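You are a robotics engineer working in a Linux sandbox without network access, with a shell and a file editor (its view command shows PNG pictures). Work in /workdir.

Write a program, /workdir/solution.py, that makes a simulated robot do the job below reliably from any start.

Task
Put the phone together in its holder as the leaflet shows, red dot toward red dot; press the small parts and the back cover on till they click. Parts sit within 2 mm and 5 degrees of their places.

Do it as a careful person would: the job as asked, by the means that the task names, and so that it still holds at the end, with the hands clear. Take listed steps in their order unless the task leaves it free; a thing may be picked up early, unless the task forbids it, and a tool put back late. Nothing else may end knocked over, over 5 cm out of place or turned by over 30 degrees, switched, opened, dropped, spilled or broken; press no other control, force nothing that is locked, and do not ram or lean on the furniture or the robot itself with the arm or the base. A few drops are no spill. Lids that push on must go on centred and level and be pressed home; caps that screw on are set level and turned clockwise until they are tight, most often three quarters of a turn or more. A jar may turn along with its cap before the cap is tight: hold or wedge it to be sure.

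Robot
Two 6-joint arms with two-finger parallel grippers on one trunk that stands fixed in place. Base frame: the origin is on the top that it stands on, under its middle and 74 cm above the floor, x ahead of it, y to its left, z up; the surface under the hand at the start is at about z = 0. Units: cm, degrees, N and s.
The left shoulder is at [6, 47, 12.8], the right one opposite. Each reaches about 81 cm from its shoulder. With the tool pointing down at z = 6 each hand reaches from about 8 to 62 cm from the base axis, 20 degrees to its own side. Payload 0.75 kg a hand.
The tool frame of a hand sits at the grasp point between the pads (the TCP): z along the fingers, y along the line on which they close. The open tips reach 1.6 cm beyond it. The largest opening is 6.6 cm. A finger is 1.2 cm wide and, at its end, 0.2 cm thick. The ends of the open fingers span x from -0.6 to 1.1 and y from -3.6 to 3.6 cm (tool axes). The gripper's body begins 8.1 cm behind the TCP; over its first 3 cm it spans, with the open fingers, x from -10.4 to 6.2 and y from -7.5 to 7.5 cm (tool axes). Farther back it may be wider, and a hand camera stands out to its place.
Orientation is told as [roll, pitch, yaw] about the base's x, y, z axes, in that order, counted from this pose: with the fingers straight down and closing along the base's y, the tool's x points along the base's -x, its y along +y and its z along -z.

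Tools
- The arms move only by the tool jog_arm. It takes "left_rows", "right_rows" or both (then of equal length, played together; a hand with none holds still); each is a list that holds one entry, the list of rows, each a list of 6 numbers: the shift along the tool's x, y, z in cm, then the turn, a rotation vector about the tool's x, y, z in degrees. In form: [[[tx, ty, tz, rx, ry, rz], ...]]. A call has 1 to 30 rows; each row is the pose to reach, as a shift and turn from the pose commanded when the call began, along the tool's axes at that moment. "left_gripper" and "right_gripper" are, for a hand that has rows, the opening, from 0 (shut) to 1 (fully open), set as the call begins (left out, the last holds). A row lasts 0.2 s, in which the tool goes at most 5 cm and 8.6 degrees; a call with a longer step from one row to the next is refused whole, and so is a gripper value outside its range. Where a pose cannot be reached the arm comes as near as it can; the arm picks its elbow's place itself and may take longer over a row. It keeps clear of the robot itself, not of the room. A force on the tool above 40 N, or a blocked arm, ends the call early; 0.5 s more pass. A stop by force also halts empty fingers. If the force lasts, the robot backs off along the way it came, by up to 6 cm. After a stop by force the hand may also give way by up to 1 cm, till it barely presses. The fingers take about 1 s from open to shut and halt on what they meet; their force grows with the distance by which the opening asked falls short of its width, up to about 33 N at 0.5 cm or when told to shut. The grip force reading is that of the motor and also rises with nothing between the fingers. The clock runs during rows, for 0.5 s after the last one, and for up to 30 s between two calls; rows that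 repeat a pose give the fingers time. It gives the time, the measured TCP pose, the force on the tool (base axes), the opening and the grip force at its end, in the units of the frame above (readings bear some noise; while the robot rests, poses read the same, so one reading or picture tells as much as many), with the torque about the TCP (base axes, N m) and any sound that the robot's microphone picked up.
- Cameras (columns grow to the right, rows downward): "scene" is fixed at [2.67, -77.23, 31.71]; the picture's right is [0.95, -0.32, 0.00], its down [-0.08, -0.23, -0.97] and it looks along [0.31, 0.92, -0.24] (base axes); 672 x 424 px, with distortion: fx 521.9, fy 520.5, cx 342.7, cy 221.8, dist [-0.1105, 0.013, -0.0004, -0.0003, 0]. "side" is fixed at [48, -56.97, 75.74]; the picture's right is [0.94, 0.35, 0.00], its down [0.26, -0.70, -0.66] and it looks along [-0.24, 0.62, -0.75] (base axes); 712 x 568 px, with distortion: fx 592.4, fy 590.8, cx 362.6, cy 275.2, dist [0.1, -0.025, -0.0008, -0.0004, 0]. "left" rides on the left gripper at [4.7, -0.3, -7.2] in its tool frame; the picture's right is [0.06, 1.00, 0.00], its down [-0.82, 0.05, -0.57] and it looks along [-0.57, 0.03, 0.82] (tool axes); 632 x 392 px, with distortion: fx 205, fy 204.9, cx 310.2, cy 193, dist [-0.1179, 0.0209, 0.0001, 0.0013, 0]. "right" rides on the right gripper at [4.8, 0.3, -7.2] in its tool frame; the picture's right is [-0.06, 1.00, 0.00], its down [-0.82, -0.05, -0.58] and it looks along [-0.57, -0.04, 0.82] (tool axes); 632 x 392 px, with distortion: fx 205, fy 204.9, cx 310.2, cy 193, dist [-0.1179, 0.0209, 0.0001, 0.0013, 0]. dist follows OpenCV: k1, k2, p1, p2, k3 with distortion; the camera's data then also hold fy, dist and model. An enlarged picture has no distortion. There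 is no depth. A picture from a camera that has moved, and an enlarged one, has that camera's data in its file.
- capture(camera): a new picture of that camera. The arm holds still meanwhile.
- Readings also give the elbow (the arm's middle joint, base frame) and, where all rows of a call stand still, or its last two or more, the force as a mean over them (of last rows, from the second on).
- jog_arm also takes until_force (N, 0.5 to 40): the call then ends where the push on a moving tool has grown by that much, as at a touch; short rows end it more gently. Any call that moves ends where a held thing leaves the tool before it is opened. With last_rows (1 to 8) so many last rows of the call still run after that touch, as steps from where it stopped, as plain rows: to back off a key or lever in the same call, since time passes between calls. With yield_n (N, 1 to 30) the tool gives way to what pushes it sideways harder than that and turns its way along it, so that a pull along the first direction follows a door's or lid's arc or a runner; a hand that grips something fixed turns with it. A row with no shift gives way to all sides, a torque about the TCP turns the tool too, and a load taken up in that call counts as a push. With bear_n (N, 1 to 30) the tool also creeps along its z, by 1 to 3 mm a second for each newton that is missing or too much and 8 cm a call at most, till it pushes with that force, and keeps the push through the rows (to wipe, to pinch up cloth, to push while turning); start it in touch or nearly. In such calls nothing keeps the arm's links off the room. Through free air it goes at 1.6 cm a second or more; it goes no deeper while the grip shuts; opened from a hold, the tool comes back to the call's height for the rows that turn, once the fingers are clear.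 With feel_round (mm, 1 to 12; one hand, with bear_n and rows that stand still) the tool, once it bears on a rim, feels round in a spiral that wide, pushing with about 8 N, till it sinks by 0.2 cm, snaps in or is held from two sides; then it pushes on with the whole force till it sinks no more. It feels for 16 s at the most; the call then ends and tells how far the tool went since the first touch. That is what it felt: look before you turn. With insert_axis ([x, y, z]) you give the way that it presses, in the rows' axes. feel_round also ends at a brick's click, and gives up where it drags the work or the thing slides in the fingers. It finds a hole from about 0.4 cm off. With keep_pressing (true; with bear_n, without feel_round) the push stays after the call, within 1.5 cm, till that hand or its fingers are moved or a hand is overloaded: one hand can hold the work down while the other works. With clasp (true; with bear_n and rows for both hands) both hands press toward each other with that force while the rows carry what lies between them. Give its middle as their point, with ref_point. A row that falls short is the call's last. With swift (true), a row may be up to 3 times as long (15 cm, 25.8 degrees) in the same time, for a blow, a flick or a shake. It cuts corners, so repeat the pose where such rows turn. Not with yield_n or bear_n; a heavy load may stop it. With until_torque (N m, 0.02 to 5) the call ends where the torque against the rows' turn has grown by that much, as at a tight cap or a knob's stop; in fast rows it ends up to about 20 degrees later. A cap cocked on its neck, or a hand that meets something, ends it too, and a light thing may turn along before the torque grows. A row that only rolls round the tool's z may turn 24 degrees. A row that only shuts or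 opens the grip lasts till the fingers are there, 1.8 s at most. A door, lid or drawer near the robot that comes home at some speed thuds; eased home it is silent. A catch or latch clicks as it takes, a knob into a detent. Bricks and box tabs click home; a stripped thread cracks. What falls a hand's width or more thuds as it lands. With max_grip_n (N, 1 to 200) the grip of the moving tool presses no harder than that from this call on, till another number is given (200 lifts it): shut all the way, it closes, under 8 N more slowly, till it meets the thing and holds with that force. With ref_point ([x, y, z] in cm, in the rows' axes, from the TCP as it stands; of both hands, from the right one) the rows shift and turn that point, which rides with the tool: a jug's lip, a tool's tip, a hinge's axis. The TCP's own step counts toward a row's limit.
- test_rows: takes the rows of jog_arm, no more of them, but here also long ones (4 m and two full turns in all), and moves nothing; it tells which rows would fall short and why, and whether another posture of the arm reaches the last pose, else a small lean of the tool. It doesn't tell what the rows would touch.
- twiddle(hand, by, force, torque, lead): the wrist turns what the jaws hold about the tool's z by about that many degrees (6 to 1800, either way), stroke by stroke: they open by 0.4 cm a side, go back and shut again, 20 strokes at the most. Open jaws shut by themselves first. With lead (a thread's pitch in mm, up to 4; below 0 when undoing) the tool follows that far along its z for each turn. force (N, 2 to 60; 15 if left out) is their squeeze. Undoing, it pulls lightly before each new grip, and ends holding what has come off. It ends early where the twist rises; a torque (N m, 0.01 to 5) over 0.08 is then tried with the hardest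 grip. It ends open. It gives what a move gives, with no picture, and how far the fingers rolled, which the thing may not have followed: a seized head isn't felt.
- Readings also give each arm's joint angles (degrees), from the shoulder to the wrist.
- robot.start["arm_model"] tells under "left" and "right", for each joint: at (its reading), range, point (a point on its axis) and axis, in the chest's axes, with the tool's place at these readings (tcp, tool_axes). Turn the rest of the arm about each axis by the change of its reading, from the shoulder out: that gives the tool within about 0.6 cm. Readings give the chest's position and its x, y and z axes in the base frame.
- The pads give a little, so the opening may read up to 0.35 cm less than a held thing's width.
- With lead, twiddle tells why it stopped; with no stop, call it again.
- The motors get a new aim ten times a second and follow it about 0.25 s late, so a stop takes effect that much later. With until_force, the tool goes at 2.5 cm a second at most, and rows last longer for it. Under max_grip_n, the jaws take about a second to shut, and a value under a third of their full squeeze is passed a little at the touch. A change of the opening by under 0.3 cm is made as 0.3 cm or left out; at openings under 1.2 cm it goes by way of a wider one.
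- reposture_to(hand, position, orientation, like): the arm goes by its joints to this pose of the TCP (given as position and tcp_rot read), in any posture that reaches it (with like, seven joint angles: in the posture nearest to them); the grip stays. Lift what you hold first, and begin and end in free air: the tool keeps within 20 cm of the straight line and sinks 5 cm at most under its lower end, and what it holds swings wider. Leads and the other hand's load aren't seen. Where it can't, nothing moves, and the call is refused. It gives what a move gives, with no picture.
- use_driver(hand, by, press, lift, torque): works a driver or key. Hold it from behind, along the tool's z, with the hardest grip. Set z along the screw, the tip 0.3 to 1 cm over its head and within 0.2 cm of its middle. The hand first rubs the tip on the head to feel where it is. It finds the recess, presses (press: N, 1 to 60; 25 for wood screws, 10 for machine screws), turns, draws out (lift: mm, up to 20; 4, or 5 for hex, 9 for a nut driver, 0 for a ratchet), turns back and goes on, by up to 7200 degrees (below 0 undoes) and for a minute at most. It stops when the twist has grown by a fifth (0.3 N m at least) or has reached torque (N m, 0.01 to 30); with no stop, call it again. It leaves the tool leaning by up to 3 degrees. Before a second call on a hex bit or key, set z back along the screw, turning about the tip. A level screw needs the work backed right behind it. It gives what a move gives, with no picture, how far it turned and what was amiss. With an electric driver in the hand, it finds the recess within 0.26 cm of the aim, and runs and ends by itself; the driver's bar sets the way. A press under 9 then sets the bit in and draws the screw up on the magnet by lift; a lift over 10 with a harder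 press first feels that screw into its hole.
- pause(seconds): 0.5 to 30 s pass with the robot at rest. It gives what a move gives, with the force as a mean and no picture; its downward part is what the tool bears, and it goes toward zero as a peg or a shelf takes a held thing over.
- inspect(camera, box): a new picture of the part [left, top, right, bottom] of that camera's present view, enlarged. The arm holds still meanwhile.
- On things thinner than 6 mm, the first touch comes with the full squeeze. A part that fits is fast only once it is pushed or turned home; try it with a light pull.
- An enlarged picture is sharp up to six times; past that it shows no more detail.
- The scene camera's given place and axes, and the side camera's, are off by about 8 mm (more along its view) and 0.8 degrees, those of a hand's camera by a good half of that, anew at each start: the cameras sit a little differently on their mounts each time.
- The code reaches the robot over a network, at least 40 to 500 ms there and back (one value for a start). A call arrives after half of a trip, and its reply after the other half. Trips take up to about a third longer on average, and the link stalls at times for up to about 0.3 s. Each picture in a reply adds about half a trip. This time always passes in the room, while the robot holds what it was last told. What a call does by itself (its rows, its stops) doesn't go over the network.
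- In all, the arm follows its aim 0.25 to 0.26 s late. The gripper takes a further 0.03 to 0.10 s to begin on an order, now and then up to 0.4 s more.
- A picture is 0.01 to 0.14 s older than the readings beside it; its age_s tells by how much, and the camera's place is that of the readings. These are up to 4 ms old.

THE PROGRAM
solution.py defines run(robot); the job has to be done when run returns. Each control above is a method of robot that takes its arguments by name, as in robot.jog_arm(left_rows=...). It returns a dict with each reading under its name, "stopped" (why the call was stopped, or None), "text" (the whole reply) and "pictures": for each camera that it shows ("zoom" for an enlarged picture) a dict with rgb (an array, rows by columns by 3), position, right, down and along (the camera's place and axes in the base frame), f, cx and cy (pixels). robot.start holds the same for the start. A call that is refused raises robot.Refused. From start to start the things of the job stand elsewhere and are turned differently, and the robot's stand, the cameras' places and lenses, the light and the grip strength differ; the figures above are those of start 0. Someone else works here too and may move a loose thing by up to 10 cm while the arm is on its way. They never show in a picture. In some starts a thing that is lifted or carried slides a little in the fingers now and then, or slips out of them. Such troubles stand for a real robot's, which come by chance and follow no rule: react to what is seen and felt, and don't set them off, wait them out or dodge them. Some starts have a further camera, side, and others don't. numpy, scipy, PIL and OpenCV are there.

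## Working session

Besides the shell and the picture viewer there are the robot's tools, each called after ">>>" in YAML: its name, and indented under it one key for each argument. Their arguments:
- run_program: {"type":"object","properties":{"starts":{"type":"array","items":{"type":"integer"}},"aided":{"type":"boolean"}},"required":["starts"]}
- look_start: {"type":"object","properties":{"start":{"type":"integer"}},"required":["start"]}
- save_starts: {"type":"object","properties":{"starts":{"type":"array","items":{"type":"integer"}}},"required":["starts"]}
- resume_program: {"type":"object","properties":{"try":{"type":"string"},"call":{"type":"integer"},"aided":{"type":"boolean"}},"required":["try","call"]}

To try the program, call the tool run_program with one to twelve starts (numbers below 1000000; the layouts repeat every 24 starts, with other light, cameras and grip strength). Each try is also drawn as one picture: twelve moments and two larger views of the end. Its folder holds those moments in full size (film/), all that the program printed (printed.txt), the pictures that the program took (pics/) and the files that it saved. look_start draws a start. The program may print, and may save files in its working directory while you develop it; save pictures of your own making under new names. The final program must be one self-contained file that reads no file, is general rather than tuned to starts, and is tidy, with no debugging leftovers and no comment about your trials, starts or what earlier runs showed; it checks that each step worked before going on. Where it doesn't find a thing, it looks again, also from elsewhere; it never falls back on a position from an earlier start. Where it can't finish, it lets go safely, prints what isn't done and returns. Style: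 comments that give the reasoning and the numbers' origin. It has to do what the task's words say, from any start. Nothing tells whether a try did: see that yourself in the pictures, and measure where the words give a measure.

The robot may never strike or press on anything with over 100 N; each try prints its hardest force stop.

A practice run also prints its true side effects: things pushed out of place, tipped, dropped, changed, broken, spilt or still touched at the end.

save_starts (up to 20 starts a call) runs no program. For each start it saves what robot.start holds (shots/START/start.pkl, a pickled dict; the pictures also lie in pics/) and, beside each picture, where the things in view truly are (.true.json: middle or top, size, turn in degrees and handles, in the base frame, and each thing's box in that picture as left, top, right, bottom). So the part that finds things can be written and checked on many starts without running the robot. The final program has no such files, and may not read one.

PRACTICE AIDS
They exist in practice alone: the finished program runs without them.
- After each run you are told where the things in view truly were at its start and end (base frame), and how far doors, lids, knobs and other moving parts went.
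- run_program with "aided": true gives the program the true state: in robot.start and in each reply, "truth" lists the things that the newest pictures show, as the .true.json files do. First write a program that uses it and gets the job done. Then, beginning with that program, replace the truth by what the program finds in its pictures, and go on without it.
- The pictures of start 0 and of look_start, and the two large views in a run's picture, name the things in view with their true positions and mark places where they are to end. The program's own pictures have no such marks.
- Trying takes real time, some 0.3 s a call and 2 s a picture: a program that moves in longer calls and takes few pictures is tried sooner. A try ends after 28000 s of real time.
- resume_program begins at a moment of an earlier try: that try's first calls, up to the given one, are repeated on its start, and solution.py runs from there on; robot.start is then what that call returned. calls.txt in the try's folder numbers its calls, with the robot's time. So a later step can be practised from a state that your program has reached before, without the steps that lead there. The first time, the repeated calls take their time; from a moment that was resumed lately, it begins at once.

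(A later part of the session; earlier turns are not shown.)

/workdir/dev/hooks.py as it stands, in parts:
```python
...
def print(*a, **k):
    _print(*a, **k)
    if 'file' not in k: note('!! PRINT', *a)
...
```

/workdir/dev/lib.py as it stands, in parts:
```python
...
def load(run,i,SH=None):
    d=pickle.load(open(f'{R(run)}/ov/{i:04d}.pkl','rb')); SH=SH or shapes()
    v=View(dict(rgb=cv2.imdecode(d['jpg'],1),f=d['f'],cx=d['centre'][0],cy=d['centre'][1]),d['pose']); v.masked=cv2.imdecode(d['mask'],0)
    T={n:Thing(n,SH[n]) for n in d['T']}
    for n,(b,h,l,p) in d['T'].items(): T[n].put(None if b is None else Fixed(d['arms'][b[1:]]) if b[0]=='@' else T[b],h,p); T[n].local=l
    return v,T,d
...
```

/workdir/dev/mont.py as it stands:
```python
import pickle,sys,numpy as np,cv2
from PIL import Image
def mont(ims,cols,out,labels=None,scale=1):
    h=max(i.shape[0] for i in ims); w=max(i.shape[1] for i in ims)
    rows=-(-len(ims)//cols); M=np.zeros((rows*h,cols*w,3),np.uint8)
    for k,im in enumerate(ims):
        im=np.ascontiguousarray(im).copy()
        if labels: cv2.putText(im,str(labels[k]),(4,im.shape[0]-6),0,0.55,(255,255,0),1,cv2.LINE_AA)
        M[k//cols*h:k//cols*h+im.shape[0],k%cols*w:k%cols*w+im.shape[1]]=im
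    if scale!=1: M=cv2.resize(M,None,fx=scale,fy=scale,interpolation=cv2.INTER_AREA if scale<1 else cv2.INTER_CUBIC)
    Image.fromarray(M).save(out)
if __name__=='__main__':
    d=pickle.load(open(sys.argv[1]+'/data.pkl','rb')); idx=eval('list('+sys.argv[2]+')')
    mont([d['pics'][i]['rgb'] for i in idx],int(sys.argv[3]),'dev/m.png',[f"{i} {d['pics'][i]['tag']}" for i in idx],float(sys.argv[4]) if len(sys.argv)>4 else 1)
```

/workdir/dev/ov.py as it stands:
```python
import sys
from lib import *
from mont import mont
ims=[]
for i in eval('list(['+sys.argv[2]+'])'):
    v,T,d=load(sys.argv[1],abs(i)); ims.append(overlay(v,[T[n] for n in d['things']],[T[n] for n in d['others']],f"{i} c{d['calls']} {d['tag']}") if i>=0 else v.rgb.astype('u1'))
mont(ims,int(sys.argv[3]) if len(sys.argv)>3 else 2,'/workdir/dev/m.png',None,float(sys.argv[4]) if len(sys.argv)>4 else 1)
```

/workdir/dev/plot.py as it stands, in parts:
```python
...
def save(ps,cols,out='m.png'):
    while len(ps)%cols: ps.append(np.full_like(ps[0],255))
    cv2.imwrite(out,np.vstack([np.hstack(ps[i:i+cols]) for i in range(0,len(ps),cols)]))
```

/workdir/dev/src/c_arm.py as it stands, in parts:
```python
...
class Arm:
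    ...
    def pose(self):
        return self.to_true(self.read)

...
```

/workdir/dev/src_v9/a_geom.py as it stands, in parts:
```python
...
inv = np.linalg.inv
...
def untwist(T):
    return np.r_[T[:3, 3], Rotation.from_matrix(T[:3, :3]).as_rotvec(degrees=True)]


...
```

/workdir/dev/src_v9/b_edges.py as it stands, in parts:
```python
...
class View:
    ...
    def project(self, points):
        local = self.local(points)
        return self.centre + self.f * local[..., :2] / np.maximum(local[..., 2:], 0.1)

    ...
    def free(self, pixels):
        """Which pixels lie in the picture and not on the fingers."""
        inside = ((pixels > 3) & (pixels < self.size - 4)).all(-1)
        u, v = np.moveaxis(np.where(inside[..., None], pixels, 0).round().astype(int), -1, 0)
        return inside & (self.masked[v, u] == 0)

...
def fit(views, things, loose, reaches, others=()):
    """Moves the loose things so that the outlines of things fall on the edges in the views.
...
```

View /workdir/runs/101_start18/film.png

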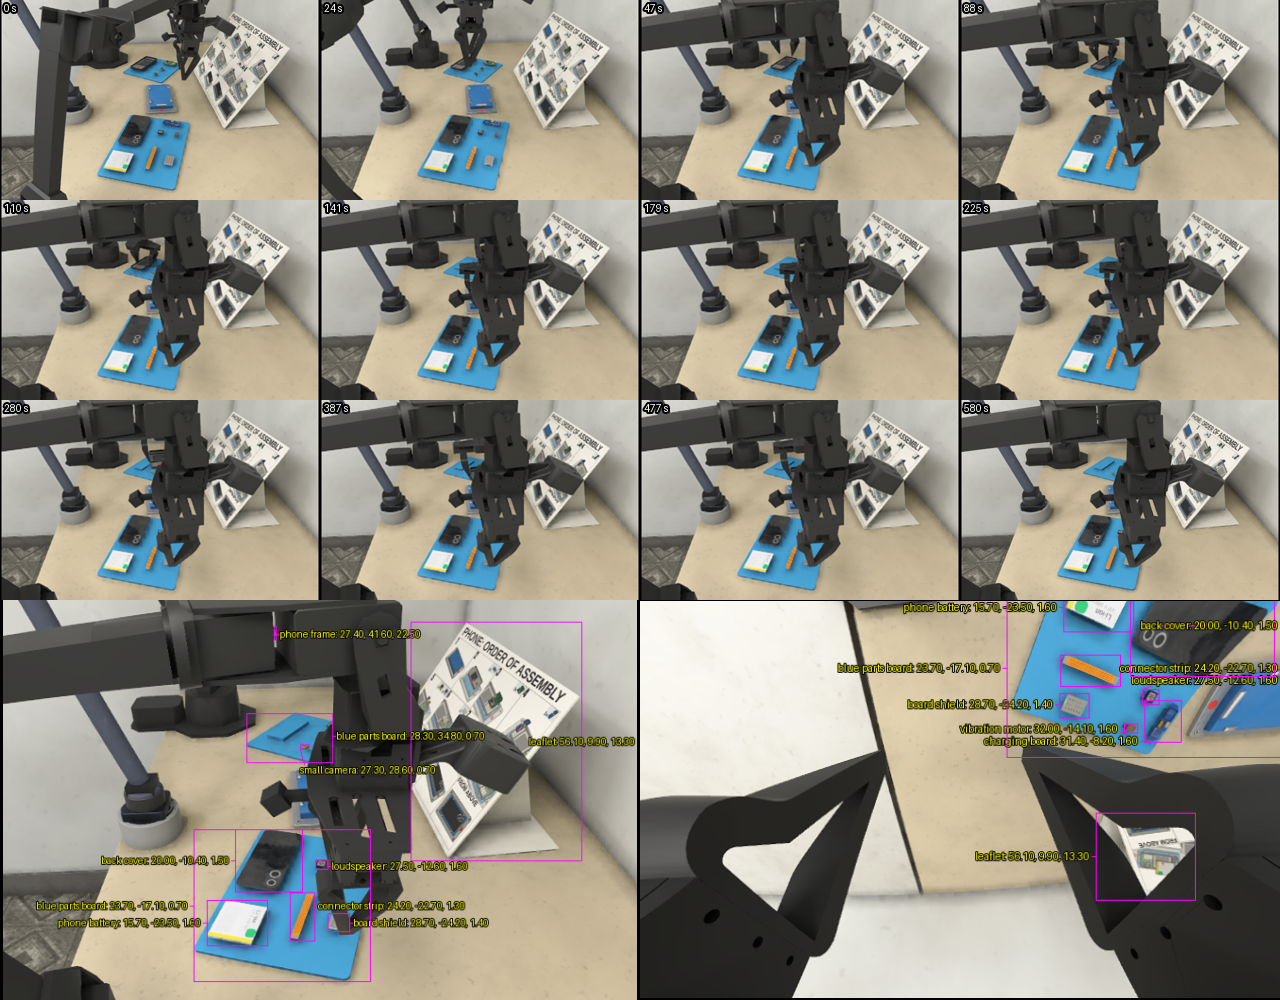

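```bash
cd /workdir/runs; grep -v trace 101_start19/log.txt | cut -c1-250 | sed -n 9,50p; grep -A1 "z 0.5[0-9] miss" 101_start19/log.txt | cut -c1-400; cd ../dev; python3 ov.py 101_19 "6,8,10,11,12,13" 3 0.7
```

```text
[24 31s] == checkpoint 24 pick frame cpu 1
[28 37s]   locate left holder True 4 share 0.82 shift [ 0.27  0.53 -0.05] turn [-0.42  0.01  0.45]
[31 40s]   look left holder 5 share 0.82 shift [ 0.33  0.53 -0.05] turn [-0.54 -0.01  0.41] z 3.20
[36 47s]   locate left left True 6 share 0.87 shift [ 0.25  0.12 -0.03] turn [-0.52  0.26  0.65]
[36 47s]   measure frame in left 7 share 0.89 off [-0.   -0.    0.   -0.    0.    0.02] local [ 0.04 -5.2   1.4 ]
[39 50s]   look left left 8 share 0.95 shift [ 0.26  0.15 -0.06] turn [-0.43  0.18  0.57] z 3.37 | fram 0.93 [ 0 -1  0]
[41 51s]   settle True 2 calls [0.1  0.15] {} z 2.68 miss [-0.    0.04 -0.09] [-0.3  0.1 -0.1] F [-1.6, 0.0, 0.8]
[43 53s]   look left left 9 share 0.94 shift [ 0.25  0.15 -0.07] turn [-0.44  0.17  0.58] z 2.57 | fram 0.92 [ 0 -1 -1]
[47 62s]   settle True 4 calls [0.04 0.06] {'lane': 0.1} z 2.33 miss [ 0.03 -0.01 -0.01] [-0.4  0.1 -0.1] F [0.2, 0.0, 1.2]
[49 63s]   look left left 10 share 0.93 shift [ 0.25  0.17 -0.07] turn [-0.48  0.2   0.62] z 2.31 | fram 0.91 [ 0 -1 -1]
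[72 99s]   settle False 23 calls [0.1  0.06] {'lane': 0.06} z 0.55 miss [ 0.01 -0.05  0.13] [-2.8  1.4 -0. ] F [0.5, 1.3, 3.3]
[73 100s]   grip (0,) {} 6.38 9.2
[75 101s]   look left left 11 share 0.97 shift [ 0.25  0.18 -0.05] turn [-0.5   0.2   0.63] z 0.69 | fram 0.97 [ 1 12 -1]
[78 105s]   measure frame in hand 12 share 0.98 off [ 0.   -0.   -0.   -0.04 -0.02 -0.02] local [ 0.03 -0.05 -0.7 ]
[78 105s] == checkpoint 78 place frame cpu 2
[83 111s]   measure frame in hand 13 share 0.99 off [-0.01 -0.   -0.01 -0.04  0.03 -0.01] local [ 0.05 -0.05 -0.69]
[86 114s]   measure frame in hand 14 share 0.99 off [-0.01 -0.   -0.01 -0.05  0.03 -0.01] local [ 0.05 -0.05 -0.69]
[86 114s]   look left holder 15 share 0.94 shift [ 0.29  0.53 -0.06] turn [-0.53 -0.    0.38] z 3.36
[87 115s]   settle True 1 calls [0.1  0.15] {} z 2.44 miss [ 0.02 -0.02 -0.03] [ 0.2 -0.2 -0. ] F [-0.1, 0.3, 1.4]
[89 116s]   measure frame in hand 16 share 0.98 off [-0.01 -0.   -0.01 -0.04  0.02 -0.01] local [ 0.05 -0.05 -0.7 ]
[89 116s]   look left holder 17 share 0.97 shift [ 0.3   0.53 -0.07] turn [-0.52  0.    0.4 ] z 2.36
[122 166s]   settle False 33 calls [0.03 0.07 0.16] {'lane': 0.05} z 2.14 miss [-0.03  0.03  0.11] [-0.2  0.3 -0.1] F [-1.0, 2.2, 3.9]
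[123 166s]   measure frame in hand 18 share 0.93 off [-0.01 -0.   -0.01 -0.06  0.01 -0.  ] local [ 0.05 -0.05 -0.7 ]
[123 166s]   look left holder 19 share 0.97 shift [ 0.29  0.53 -0.08] turn [-0.52  0.    0.4 ] z 2.25
[136 193s]   settle False 13 calls [0.03 0.07 0.16] {'lane': 0.05} z 2.14 miss [-0.03  0.04  0.11] [-0.2  0.5 -0. ] F [-3.6, 5.2, 1.5]
[138 194s]   measure frame in hand 20 share 0.93 off [-0.01 -0.   -0.01 -0.07  0.01 -0.  ] local [ 0.05 -0.05 -0.69]
[138 194s]   look left holder 21 share 0.97 shift [ 0.3   0.53 -0.08] turn [-0.52  0.    0.4 ] z 2.25
[151 225s]   settle False 13 calls [0.03 0.07 0.16] {'lane': 0.05} z 2.14 miss [-0.01  0.03  0.11] [-0.3  0.5 -0. ] F [-0.8, 2.0, 4.3]
[152 225s]   measure frame in hand 22 share 0.93 off [-0.01 -0.   -0.01 -0.07  0.01 -0.01] local [ 0.05 -0.05 -0.69]
[152 225s]   look left holder 23 share 0.99 shift [ 0.29  0.53 -0.07] turn [-0.52  0.    0.4 ] z 2.25
[153 226s]   grip (6.6,) {} 6.38 9.4
[171 260s]   settle True 18 calls [0.1  0.08] {'lane': 0.07} z 2.95 miss [-0.06  0.04 -0.08] [-0.2  0.3  0. ] F [-2.7, 2.8, -1.4]
[172 262s] == checkpoint 172 seat frame cpu 2
[174 263s] !! PRINT Trying again, since the left hand lost sight of the holder.
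[176 267s]   grip (7.18,) {} 6.38 9.0
[177 268s] == checkpoint 177 seat frame cpu 2
[181 272s]   locate left holder False 24 share 0.16 shift [ 0.27  0.53 -0.05] turn [-0.42  0.01  0.45]
[190 284s] !! PRINT Trying again, since the holder was not found.
[192 288s]   grip (7.18,) {} 6.38 9.2
[192 288s] == checkpoint 192 seat frame cpu 3
[196 294s]   locate left holder False 25 share 0.15 shift [ 0.27  0.53 -0.05] turn [-0.42  0.01  0.45]
[205 306s] !! PRINT Trying again, since the holder was not found.
[72 99s]   settle False 23 calls [0.1  0.06] {'lane': 0.06} z 0.55 miss [ 0.01 -0.05  0.13] [-2.8  1.4 -0. ] F [0.5, 1.3, 3.3]
[72 99s]         trace i(3 0 175) p(1 1 173) p(0 2 171) p(-2 3 167) p(-2 4 166) r(-11 24 84) r(-10 27 28) r(-1 0 22) p(-1 -3 17) p(-1 -5 17) r(1 -6 7) r(2 -6 7) r(1 -9 6) r(1 -9 8) r(2 -9 7) r(2 -8 9) r(3 -8 8) r(3 -9 9) r(2 -9 9) r(2 -8 11) r(3 -9 10) r(3 -6 12) r(2 -5 11) r(0 -5 12)
```

View /workdir/dev/m.png

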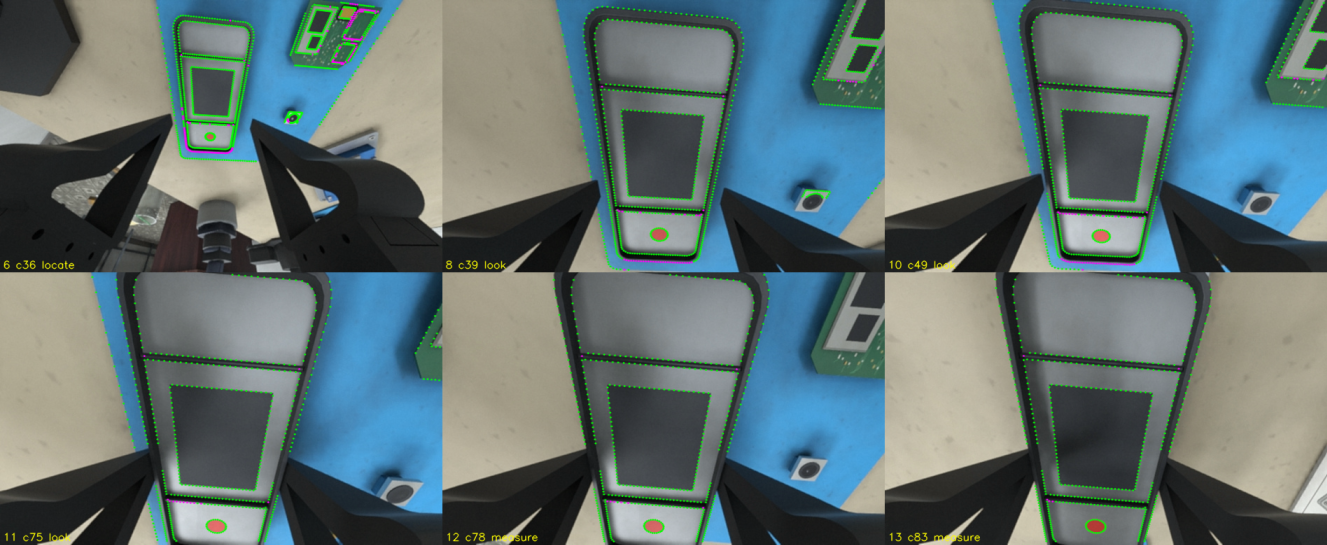

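```bash
cd /workdir/runs; grep -v trace 101_start18/log.txt | cut -c1-200 | sed -n 9,42p; grep -A1 "z 0.5[0-9] miss" 101_start*/log.txt | grep trace| cut -c1-330; ls 101_start18/film 101_start18/pics | head -40; cat ../dev/lib.py | head -60
```

```text
[24 33s] == checkpoint 24 pick frame cpu 1
[28 39s]   locate left holder True 4 share 0.84 shift [-0.06 -0.72  0.34] turn [-2.98  1.16  1.34]
[31 42s]   look left holder 5 share 0.90 shift [-0.08 -0.75  0.3 ] turn [-2.91  1.    1.42] z 3.32
[36 49s]   locate left left True 6 share 0.92 shift [ 0.75 -0.    0.04] turn [-2.32 -0.42  1.34]
[36 49s]   measure frame in left 7 share 0.91 off [-0.   -0.   -0.    0.   -0.    0.02] local [ 0.04 -5.2   1.4 ]
[39 52s]   look left left 8 share 1.00 shift [0.74 0.01 0.02] turn [-2.17 -0.46  1.41] z 3.49 | fram 0.99 [0 0 0]
[41 55s]   settle True 2 calls [0.1  0.15] {} z 2.68 miss [ 0.09 -0.02  0.  ] [ 0.2 -0.   0.2] F [0.6, 0.4, 1.4]
[43 56s]   look left left 9 share 0.99 shift [0.75 0.02 0.01] turn [-2.17 -0.46  1.44] z 2.65 | fram 0.99 [-1  0  0]
[55 87s]   settle True 12 calls [0.04 0.06] {'lane': 0.1} z 2.33 miss [ 0.   -0.    0.01] [-0.1  0.  -0. ] F [1.8, -0.5, -2.3]
[57 88s]   look left left 10 share 0.99 shift [0.75 0.03 0.02] turn [-2.15 -0.49  1.5 ] z 2.36 | fram 0.99 [-2  0  0]
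[76 114s]   settle False 19 calls [0.1  0.06] {'lane': 0.06} z 0.55 miss [-0.04 -0.02  0.19] [-3.6 -0.2 -0.1] F [-0.9, -1.8, 4.2]
[77 116s]   grip (0,) {} 6.35 8.3
[79 117s]   look left left 11 share 1.00 shift [ 0.7  -0.01 -0.03] turn [-2.12 -0.51  1.54] z 0.69 | fram 1.00 [-3  3  2]
[82 120s]   measure frame in hand 12 share 1.00 off [-0.    0.   -0.   -0.02 -0.01  0.01] local [ 0.06 -0.05 -0.71]
[82 120s] == checkpoint 82 place frame cpu 2
[87 127s]   measure frame in hand 13 share 0.99 off [-0.01  0.   -0.01 -0.01 -0.02 -0.02] local [ 0.07 -0.05 -0.71]
[90 130s]   measure frame in hand 14 share 0.99 off [-0.01  0.   -0.01 -0.03 -0.03 -0.02] local [ 0.07 -0.05 -0.71]
[90 130s]   look left holder 15 share 1.00 shift [-0.04 -0.75  0.29] turn [-2.86  0.99  1.64] z 3.38
[91 132s]   settle True 1 calls [0.1  0.15] {} z 2.43 miss [ 0.08 -0.05 -0.  ] [0.1 0.1 0.1] F [-0.3, -1.0, 1.2]
[93 133s]   measure frame in hand 16 share 0.99 off [-0.01  0.   -0.01 -0.02 -0.03 -0.03] local [ 0.07 -0.05 -0.71]
[93 133s]   look left holder 17 share 0.72 shift [-0.07 -0.75  0.29] turn [-2.86  0.99  1.6 ] z 2.36
[113 174s]   settle False 20 calls [0.03 0.07 0.16] {'lane': 0.05} z 2.13 miss [-0.    0.02  0.08] [-0.1  0.4  0. ] F [-0.8, 1.2, 4.1]
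[114 174s]   measure frame in hand 18 share 0.98 off [-0.01  0.   -0.01 -0.04 -0.05 -0.02] local [ 0.07 -0.05 -0.71]
[114 174s]   look left holder 19 share 0.72 shift [-0.04 -0.75  0.28] turn [-2.86  0.99  1.6 ] z 2.20
[115 176s]   grip (6.6,) {} 6.35 8.1
[158 259s]   settle True 43 calls [0.1  0.08] {'lane': 0.07} z 2.94 miss [-0.02 -0.01 -0.04] [-0.2  0.1 -0.1] F [-0.3, 1.3, -1.4]
[159 261s] == checkpoint 159 seat frame cpu 2
[161 262s]   look left holder 20 share 0.32 shift [-0.   -0.76  0.4 ] turn [-2.65  0.81  1.48] z 3.52 | fram 0.98 [0 0 0]
[161 262s]   measure frame in holder 21 share 0.36 off [-0.14 -0.12  1.01  4.65  0.47 -0.26] local [-0.14 -0.12  3.07]
[161 262s] !! PRINT Trying again, since the frame is not seen in its place.
[163 266s]   grip (7.1499999999999995,) {} 6.35 8.2
[164 268s] == checkpoint 164 search frame cpu 2
[165 269s]   grip (6.6,) {} 6.35 7.6
[169 272s]   measure frame in hand 22 share 0.18 off [ 0.11  0.06 -0.17  0.38  0.27 -1.98] local [27.42  4.3   0.03]
101_start0/log.txt-[61 93s]         trace i(1 1 178) p(2 1 180) r(-26 23 73) r(-15 11 44) r(-11 -4 8) r(0 0 5)
101_start10/log.txt-[59 88s]         trace i(-1 0 181) p(-1 -1 182) r(-24 28 73) r(-10 9 40) r(0 5 12) p(1 3 7) p(0 2 4)
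101_start14/log.txt-[56 73s]         trace i(3 -4 183) p(4 -7 182) r(-21 33 61) r(-5 10 37) r(4 -7 7) r(1 -2 5)
101_start16/log.txt-[84 129s]         trace i(2 0 172) p(0 0 170) p(0 1 168) p(0 1 167) r(-35 18 90) r(-30 17 27) r(-5 -5 18) r(-2 0 3)
101_start17/log.txt-[80 112s]         trace i(-1 4 180) p(0 1 182) r(-21 40 64) r(-8 13 41) r(-1 4 14) p(-1 3 11) p(0 0 10) r(0 0 10) p(2 -2 9) r(7 -12 8) r(7 -13 8) r(7 -11 8) r(7 -11 8) r(6 -10 9) r(2 -3 9) p(-2 2 13) r(-1 1 12) p(0 -2 11) r(-3 -1 12)
101_start18/log.txt-[76 114s]         trace i(0 0 180) p(2 -1 183) r(-40 20 77) r(-21 13 44) r(-7 3 14) r(5 -6 10) r(14 -9 5) r(14 -9 6) r(15 -9 6) r(13 -8 7) r(11 -9 7) r(9 -8 9) r(6 -8 11) r(5 -6 12) r(1 -7 12) r(1 -5 14) r(1 -3 15) p(5 -2 16) r(2 0 17) p(-3 -1 19)
101_start19/log.txt-[72 99s]         trace i(3 0 175) p(1 1 173) p(0 2 171) p(-2 3 167) p(-2 4 166) r(-11 24 84) r(-10 27 28) r(-1 0 22) p(-1 -3 17) p(-1 -5 17) r(1 -6 7) r(2 -6 7) r(1 -9 6) r(1 -9 8) r(2 -9 7) r(2 -8 9) r(3 -8 8) r(3 -9 9) r(2 -9 9) r(2 -8 11) r(3 -9 10) r(3 -6 12) r(2 -5 11) r(0 -5 12)
101_start20/log.txt-[63 86s]         trace i(0 8 168) r(-12 29 77) r(-10 23 24) r(-4 11 9) r(8 -13 3) r(8 -14 2) r(8 -13 2) r(9 -9 3) r(8 -9 3) r(8 -10 3) r(6 -10 4) r(5 -6 6) r(3 -6 5)
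101_start21/log.txt-[59 84s]         trace i(2 -1 180) p(-1 3 176) p(-3 5 173) r(-17 29 83) r(-5 7 29) r(-2 -3 24) p(-2 -3 22) p(-1 -3 20) p(-1 -3 19) r(7 5 0)
101_start22/log.txt-[62 98s]         trace i(3 -1 176) p(0 0 174) p(-3 0 171) p(-5 0 170) r(-22 19 81) r(-15 16 24) r(9 -1 17) r(3 2 0)
101_start23/log.txt-[61 97s]         trace i(-2 0 180) p(-3 0 177) p(-4 0 175) p(-5 1 174) r(-12 20 85) r(-5 1 38) r(0 0 21) p(0 0 19) p(0 0 17) p(0 0 16) r(6 3 0)
101_start3/log.txt-[67 100s]         trace i(1 -1 178) p(2 0 179) r(-22 25 71) r(-9 10 39) r(-8 2 11) r(0 -9 11) r(2 -6 -2)
101_start18/film:
00_0s.png
01_24s.png
02_47s.png
03_88s.png
04_110s.png
05_141s.png
06_179s.png
07_225s.png
08_280s.png
09_387s.png
10_477s.png
11_580s.png

101_start18/pics:
000_left.json
000_left.png
000_right.json
000_right.png
000_scene.json
000_scene.png
000_side.json
000_side.png
004_zoom.json
004_zoom.png
005_zoom.json
005_zoom.png
010_zoom.json
010_zoom.png
011_zoom.json
011_zoom.png
015_zoom.json
015_zoom.png
019_zoom.json
019_zoom.png
024_zoom.json
024_zoom.png
028_zoom.json
028_zoom.png
034_zoom.json
import glob,pickle,json,os
exec(''.join(open(f).read() for f in sorted(glob.glob('/workdir/dev/src/*.py'))))
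np.set_printoptions(legacy="1.25",precision=3,suppress=True,linewidth=200)
from PIL import Image
def R(n): return glob.glob(f'/workdir/runs/{n:03d}*' if isinstance(n,int) else '/workdir/runs/%03d*'%int(n) if '_' not in n else '/workdir/runs/%03d_start%s'%(int(n.split('_')[0]),n.split('_')[1]))[0]
def cp(n,c): return pickle.load(open(f'{R(n)}/cp_{c}.pkl','rb'))
def pic(f):
    j=json.load(open(f[:-4]+'.json')); j['rgb']=np.array(Image.open(f)); return j
def zooms(n): return sorted(glob.glob(R(n)+'/pics/*zoom.png'),key=lambda f:int(os.path.basename(f).split('_')[0]))
class Fixed:
    def __init__(s,T): s.pose=T
def shapes(): return dict(SHAPES,holder=HOLDER,**{s:board(*z) for s,z in BOARDS.items()})
def load(run,i,SH=None):
    d=pickle.load(open(f'{R(run)}/ov/{i:04d}.pkl','rb')); SH=SH or shapes()
    v=View(dict(rgb=cv2.imdecode(d['jpg'],1),f=d['f'],cx=d['centre'][0],cy=d['centre'][1]),d['pose']); v.masked=cv2.imdecode(d['mask'],0)
    T={n:Thing(n,SH[n]) for n in d['T']}
    for n,(b,h,l,p) in d['T'].items(): T[n].put(None if b is None else Fixed(d['arms'][b[1:]]) if b[0]=='@' else T[b],h,p); T[n].local=l
    return v,T,d
def overlay(v,things,others=(),tag='',r=12):
    im=np.clip(v.rgb,0,255).astype('u1').copy()
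    p,o,off,st,pull,pixel=v.match(things,others,.03)
    for q,f in zip(v.project(p),(abs(off)<2.5*np.hypot(pixel/3,.01))&(st>GRAIN)): cv2.circle(im,(int(q[0]*16),int(q[1]*16)),r,(0,255,0) if f else (255,0,255),-1,cv2.LINE_AA,4)
    cv2.putText(im,tag,(4,im.shape[0]-6),0,.5,(255,255,0),1,cv2.LINE_AA); return im
```

```bash
cd /workdir/dev; cat > z2.py <<'EOF'
import sys
from lib import *
run=sys.argv[1]
for i in eval(sys.argv[2]):
    try: v,T,d=load(run,i)
    except Exception as e: break
    out=[]
    for n in ('large camera','small camera','main board'):
        t=T[n]; t.local=t.home
        p=v.project(t.pose[None,:3,3])
        if not v.free(p)[0]: continue
        s=fit([v],[t],{t:([.5,.5,.001,.01,.01,5],np.eye(4))},(.8,.5,.3,.2,.1,.05,.03))
        out.append('%s %.2f %s'%(n,s,untwist(inv(t.home)@t.local)[[0,1,5]].round(2)))
    if out: print(i,d['calls'],d['tag'],*out,sep=' | ')
EOF
python3 z2.py 101_18 "range(6,200)" | awk -F'|' '!s[$2]++' | head -40; python3 - <<'EOF'
from PIL import Image
import glob
fs=sorted(glob.glob('/workdir/runs/101_start18/film/*.png'))
ims=[Image.open(f) for f in fs]; print(ims[0].size)
W,H=ims[0].size
box=(int(W*.36),int(H*.22),int(W*.62),int(H*.5))
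out=Image.new('RGB',(4*330,3*230))
for i,im in enumerate(ims): out.paste(im.crop(box).resize((330,230),Image.LANCZOS),((i%4)*330,(i//4)*230))
out.save('/workdir/dev/m.png')
EOF
```

```text
6 | 36 | locate | main board 0.91 [0.   0.01 0.13]
44 | 185 | measure | small camera 0.14 [0.71 0.58 0.36]
48 | 188 | measure | small camera 0.14 [0.56 0.79 0.62]
50 | 189 | measure | small camera 0.12 [ 0.69  0.59 -0.47]
52 | 191 | measure | small camera 0.12 [0.67 0.64 0.87]
54 | 192 | measure | small camera 0.11 [0.64 0.67 1.  ]
56 | 193 | measure | small camera 0.03 [ 0.52 -0.24 -0.8 ]
102 | 233 | measure | small camera 0.12 [0.44 0.6  1.02]
106 | 236 | measure | small camera 0.12 [0.54 0.45 0.71]
108 | 237 | measure | small camera 0.03 [ 0.34 -0.22 -0.49]
110 | 238 | measure | small camera 0.12 [0.53 0.47 0.62]
152 | 275 | measure | small camera 0.11 [0.64 0.48 1.1 ]
156 | 278 | measure | small camera 0.11 [0.56 0.59 0.71]
158 | 279 | measure | small camera 0.10 [0.52 0.65 0.86]
160 | 281 | measure | small camera 0.14 [0.64 0.46 0.42]
162 | 282 | measure | small camera 0.04 [ 0.38  0.11 -0.08]
164 | 283 | measure | small camera 0.11 [0.71 0.36 0.83]
(640, 400)
```

View /workdir/dev/m.png

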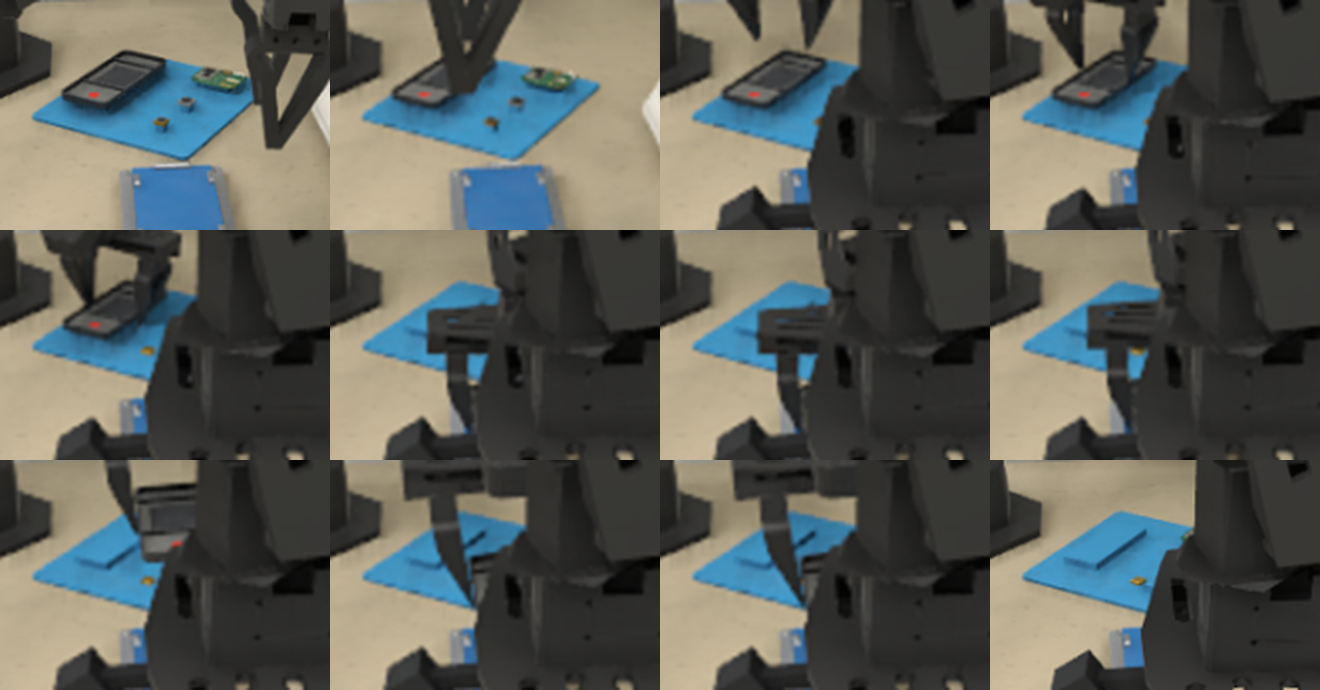

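```bash
cd /workdir/runs; grep  "z 0.5[0-9] miss" 101_start*/log.txt | cut -c1-200; grep "z 0.6[0-9] miss" 100_start*/log.txt | cut -c1-200; echo; grep -h -A1 "\[0.1  0.06\] {'lane': 0.06}" 098_start*/log.txt | cut -c1-260; echo;  grep -h "\[0.1  0.07\] {}" 098_start*/log.txt | cut -c1-200
```

```text
101_start0/log.txt:[61 93s]   settle True 5 calls [0.1  0.06] {'lane': 0.06} z 0.55 miss [0.   0.01 0.05] [-1.   1.6  0.3] F [-0.2, 0.9, 0.5]
101_start10/log.txt:[59 88s]   settle True 6 calls [0.1  0.06] {'lane': 0.06} z 0.55 miss [0.   0.02 0.04] [-0.9  2.2 -0.2] F [-1.0, -0.1, 1.2]
101_start14/log.txt:[56 73s]   settle True 5 calls [0.1  0.06] {'lane': 0.06} z 0.55 miss [ 0.02 -0.02  0.05] [-0.1  1.6 -0.1] F [-1.9, 1.3, 0.3]
101_start16/log.txt:[84 129s]   settle True 7 calls [0.1  0.06] {'lane': 0.06} z 0.55 miss [-0.02 -0.    0.04] [-2.2  1.  -0.2] F [-3.2, -0.1, 4.6]
101_start17/log.txt:[80 112s]   settle False 18 calls [0.1  0.06] {'lane': 0.06} z 0.55 miss [-0.04 -0.01  0.12] [-2.   1.7  0.2] F [-0.5, -2.1, 2.9]
101_start18/log.txt:[76 114s]   settle False 19 calls [0.1  0.06] {'lane': 0.06} z 0.55 miss [-0.04 -0.02  0.19] [-3.6 -0.2 -0.1] F [-0.9, -1.8, 4.2]
101_start19/log.txt:[72 99s]   settle False 23 calls [0.1  0.06] {'lane': 0.06} z 0.55 miss [ 0.01 -0.05  0.13] [-2.8  1.4 -0. ] F [0.5, 1.3, 3.3]
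101_start20/log.txt:[63 86s]   settle True 12 calls [0.1  0.06] {'lane': 0.06} z 0.55 miss [ 0.03 -0.06  0.06] [-1.3  1.7 -0.1] F [0.0, 0.2, 2.3]
101_start21/log.txt:[59 84s]   settle True 9 calls [0.1  0.06] {'lane': 0.06} z 0.55 miss [0.07 0.05 0.  ] [-0.1  1.7  0.2] F [-0.2, 1.2, 1.0]
101_start22/log.txt:[62 98s]   settle True 7 calls [0.1  0.06] {'lane': 0.06} z 0.55 miss [0.03 0.03 0.01] [-1.3  1.2  0. ] F [-0.5, 0.0, 2.4]
101_start23/log.txt:[61 97s]   settle True 10 calls [0.1  0.06] {'lane': 0.06} z 0.55 miss [ 0.06  0.04 -0.01] [-0.7  1.5 -0.1] F [-0.5, 1.1, 0.9]
101_start3/log.txt:[67 100s]   settle True 6 calls [0.1  0.06] {'lane': 0.06} z 0.55 miss [ 0.03 -0.06 -0.03] [-0.8  1.3  0.1] F [-0.9, 0.5, 0.9]
100_start2/log.txt:[59 83s]   settle True 6 calls [0.1  0.06] {'lane': 0.06} z 0.63 miss [-0.02  0.01  0.03] [-1.9  0.7 -0.1] F [-0.5, 0.1, 1.0]
100_start3/log.txt:[59 83s]   settle True 4 calls [0.1  0.06] {'lane': 0.06} z 0.63 miss [0.01 0.04 0.04] [-0.8  1.5  0. ] F [-0.9, 0.6, 0.4]

[64 107s]   settle True 7 calls [0.1  0.06] {'lane': 0.06} z 1.43 miss [ 0.   -0.06 -0.01] [-0.7  0.7 -0.2] F [-1.5, 0.3, 1.3]
[64 107s]         trace i(1 -2 87) p(2 -4 90) r(-20 19 27) r(0 2 16) p(5 0 14) p(3 2 12) p(2 3 11) r(0 -5 0)
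--
[62 88s]   settle True 6 calls [0.1  0.06] {'lane': 0.06} z 1.43 miss [-0.02  0.    0.05] [-0.6  1.3 -0. ] F [-0.9, 0.4, 1.0]
[62 88s]         trace i(0 -5 90) p(0 -3 89) r(-16 22 31) r(-8 7 26) r(1 -3 9) p(0 -1 7) p(-2 0 5)
--
[56 74s]   settle True 4 calls [0.1  0.06] {'lane': 0.06} z 1.43 miss [ 0.05 -0.05  0.02] [-0.9  0.3  0.1] F [-0.6, -0.3, 1.6]
[56 74s]         trace i(-4 4 86) r(-6 6 46) r(-8 10 11) r(-5 4 7) r(5 -5 2)
--
[114 167s]   settle False 18 calls [0.1  0.06] {'lane': 0.06} z 2.17 miss [0.02 0.04 0.09] [-0.6  0.9  0.1] F [-0.1, 2.4, 4.9]
[114 167s]         trace i(2 -5 120) r(-6 12 41) r(0 -7 24) r(12 -3 13) r(5 7 10) r(1 4 8) p(2 4 8) r(0 4 8) p(0 4 8) r(0 4 8) p(1 4 8) r(1 4 8) p(0 4 8) r(0 4 8) p(1 4 8) r(1 4 8) p(1 3 9) r(1 3 8) p(1 3 8)
--
[983 1262s]   settle True 6 calls [0.1  0.06] {'lane': 0.06} z 0.72 miss [-0.    0.1   0.04] [ 0.1  0.8 -0.1] F [-0.5, 1.1, 1.8]
[983 1262s]         trace i(-3 0 90) p(-1 1 92) r(-4 -22 32) r(-5 -11 20) r(0 14 9) r(-3 5 7) r(0 9 4)
--
[70 97s]   settle True 9 calls [0.1  0.06] {'lane': 0.06} z 1.43 miss [0.   0.   0.06] [-0.4  0.7 -0.1] F [-1.0, 0.5, 0.3]
[70 97s]         trace i(-3 3 88) p(-3 5 87) r(-11 11 43) r(-4 3 17) p(-6 4 14) r(3 -2 13) p(2 -1 11) p(1 0 9) p(1 0 6) p(0 0 5)

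[135 233s]   settle True 2 calls [0.1  0.07] {} z 0.71 miss [ 0.09 -0.01  0.05] [ 0.2 -0.1  0.1] F [1.3, -0.2, 2.7]
[210 327s]   settle True 3 calls [0.1  0.07] {} z 0.91 miss [ 0.02 -0.01  0.04] [-0.   0.1  0.3] F [-0.1, -0.1, 0.2]
[293 425s]   settle True 3 calls [0.1  0.07] {} z 0.96 miss [-0.01 -0.05  0.03] [-0.1  0.1 -0.2] F [3.3, -1.4, -1.6]
[365 518s]   settle True 4 calls [0.1  0.07] {} z 0.96 miss [ 0.03 -0.03 -0.02] [ 0.1 -0.1 -0. ] F [2.2, -2.1, -0.1]
[440 646s]   settle True 3 calls [0.1  0.07] {} z 0.74 miss [-0.04 -0.01  0.01] [ 0.   0.  -0.2] F [-0.6, 0.3, 0.1]
[506 743s]   settle True 3 calls [0.1  0.07] {} z 1.18 miss [0.07 0.   0.03] [-0.2 -0.   0.1] F [1.7, 2.1, -1.7]
[574 835s]   settle True 2 calls [0.1  0.07] {} z 1.18 miss [ 0.04 -0.04  0.04] [-0.1  0.2  0. ] F [0.3, -0.6, 0.6]
[680 985s]   settle True 2 calls [0.1  0.07] {} z 1.12 miss [ 0.08  0.05 -0.01] [-0.1 -0.   0. ] F [-0.7, 0.8, 1.3]
[734 1043s]   settle True 3 calls [0.1  0.07] {} z 0.78 miss [ 0.03 -0.05  0.02] [-0.1  0.1  0.1] F [-0.7, 0.9, -0.1]
[140 210s]   settle True 2 calls [0.1  0.07] {} z 0.72 miss [ 0.05 -0.03 -0.  ] [-0.1 -0.   0.1] F [0.4, -0.6, 1.5]
[194 273s]   settle True 3 calls [0.1  0.07] {} z 0.78 miss [-0.06 -0.01 -0.04] [ 0.1  0.1 -0.2] F [0.4, 1.4, -2.0]
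[316 398s]   settle True 2 calls [0.1  0.07] {} z 0.96 miss [ 0.04 -0.03  0.03] [-0.1 -0.1 -0. ] F [0.0, -0.6, 1.2]
[387 499s]   settle True 6 calls [0.1  0.07] {} z 0.96 miss [ 0.02 -0.04  0.  ] [ 0.1 -0.1  0.1] F [-1.1, 0.3, 0.9]
[476 634s]   settle True 4 calls [0.1  0.07] {} z 0.74 miss [ 0.08 -0.   -0.04] [-0.  -0.   0.1] F [0.8, -0.7, 1.9]
[549 728s]   settle True 4 calls [0.1  0.07] {} z 1.03 miss [ 0.07 -0.04 -0.06] [-0.2 -0.1 -0.1] F [0.7, 1.9, 0.6]
[608 793s]   settle True 2 calls [0.1  0.07] {} z 1.04 miss [-0.01 -0.07 -0.01] [-0.1  0.2  0.1] F [-0.6, -0.6, 0.6]
[716 936s]   settle True 6 calls [0.1  0.07] {} z 1.01 miss [-0.03 -0.07 -0.04] [0.1 0.2 0. ] F [-0.6, -1.3, 0.2]
[781 1000s]   settle True 2 calls [0.1  0.07] {} z 0.68 miss [ 0.04  0.03 -0.03] [-0.1  0.  -0. ] F [1.4, 1.5, -0.7]
[186 280s]   settle True 3 calls [0.1  0.07] {} z 0.72 miss [ 0.06 -0.01 -0.02] [ 0.1  0.  -0.2] F [2.0, -1.7, -1.5]
[232 332s]   settle True 2 calls [0.1  0.07] {} z 0.81 miss [0.01 0.05 0.03] [-0.1 -0.1  0.1] F [-0.2, 0.2, 2.2]
[279 382s]   settle True 3 calls [0.1  0.07] {} z 0.96 miss [ 0.02  0.02 -0.04] [ 0.1  0.  -0. ] F [2.5, -1.4, -0.8]
[351 460s]   settle True 2 calls [0.1  0.07] {} z 0.96 miss [ 0.06 -0.04  0.03] [0.3 0.  0. ] F [0.3, -0.3, 1.9]
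[456 586s]   settle True 4 calls [0.1  0.07] {} z 0.74 miss [ 0.02 -0.05 -0.05] [-0.1 -0.  -0.1] F [-2.2, -1.9, -0.1]
[550 694s]   settle True 4 calls [0.1  0.07] {} z 1.07 miss [0.05 0.01 0.06] [-0.2 -0.2  0. ] F [1.1, 0.7, -0.5]
[616 776s]   settle True 3 calls [0.1  0.07] {} z 1.07 miss [-0.02 -0.04  0.03] [-0.   0.1  0.1] F [-1.2, -2.2, 0.5]
[712 869s]   settle True 8 calls [0.1  0.07] {} z 1.02 miss [0.07 0.07 0.02] [-0.1 -0.2  0.2] F [-0.6, 0.6, 2.0]
[780 935s]   settle True 3 calls [0.1  0.07] {} z 0.68 miss [0.03 0.01 0.03] [ 0.1  0.  -0. ] F [1.8, 1.1, -1.0]
```

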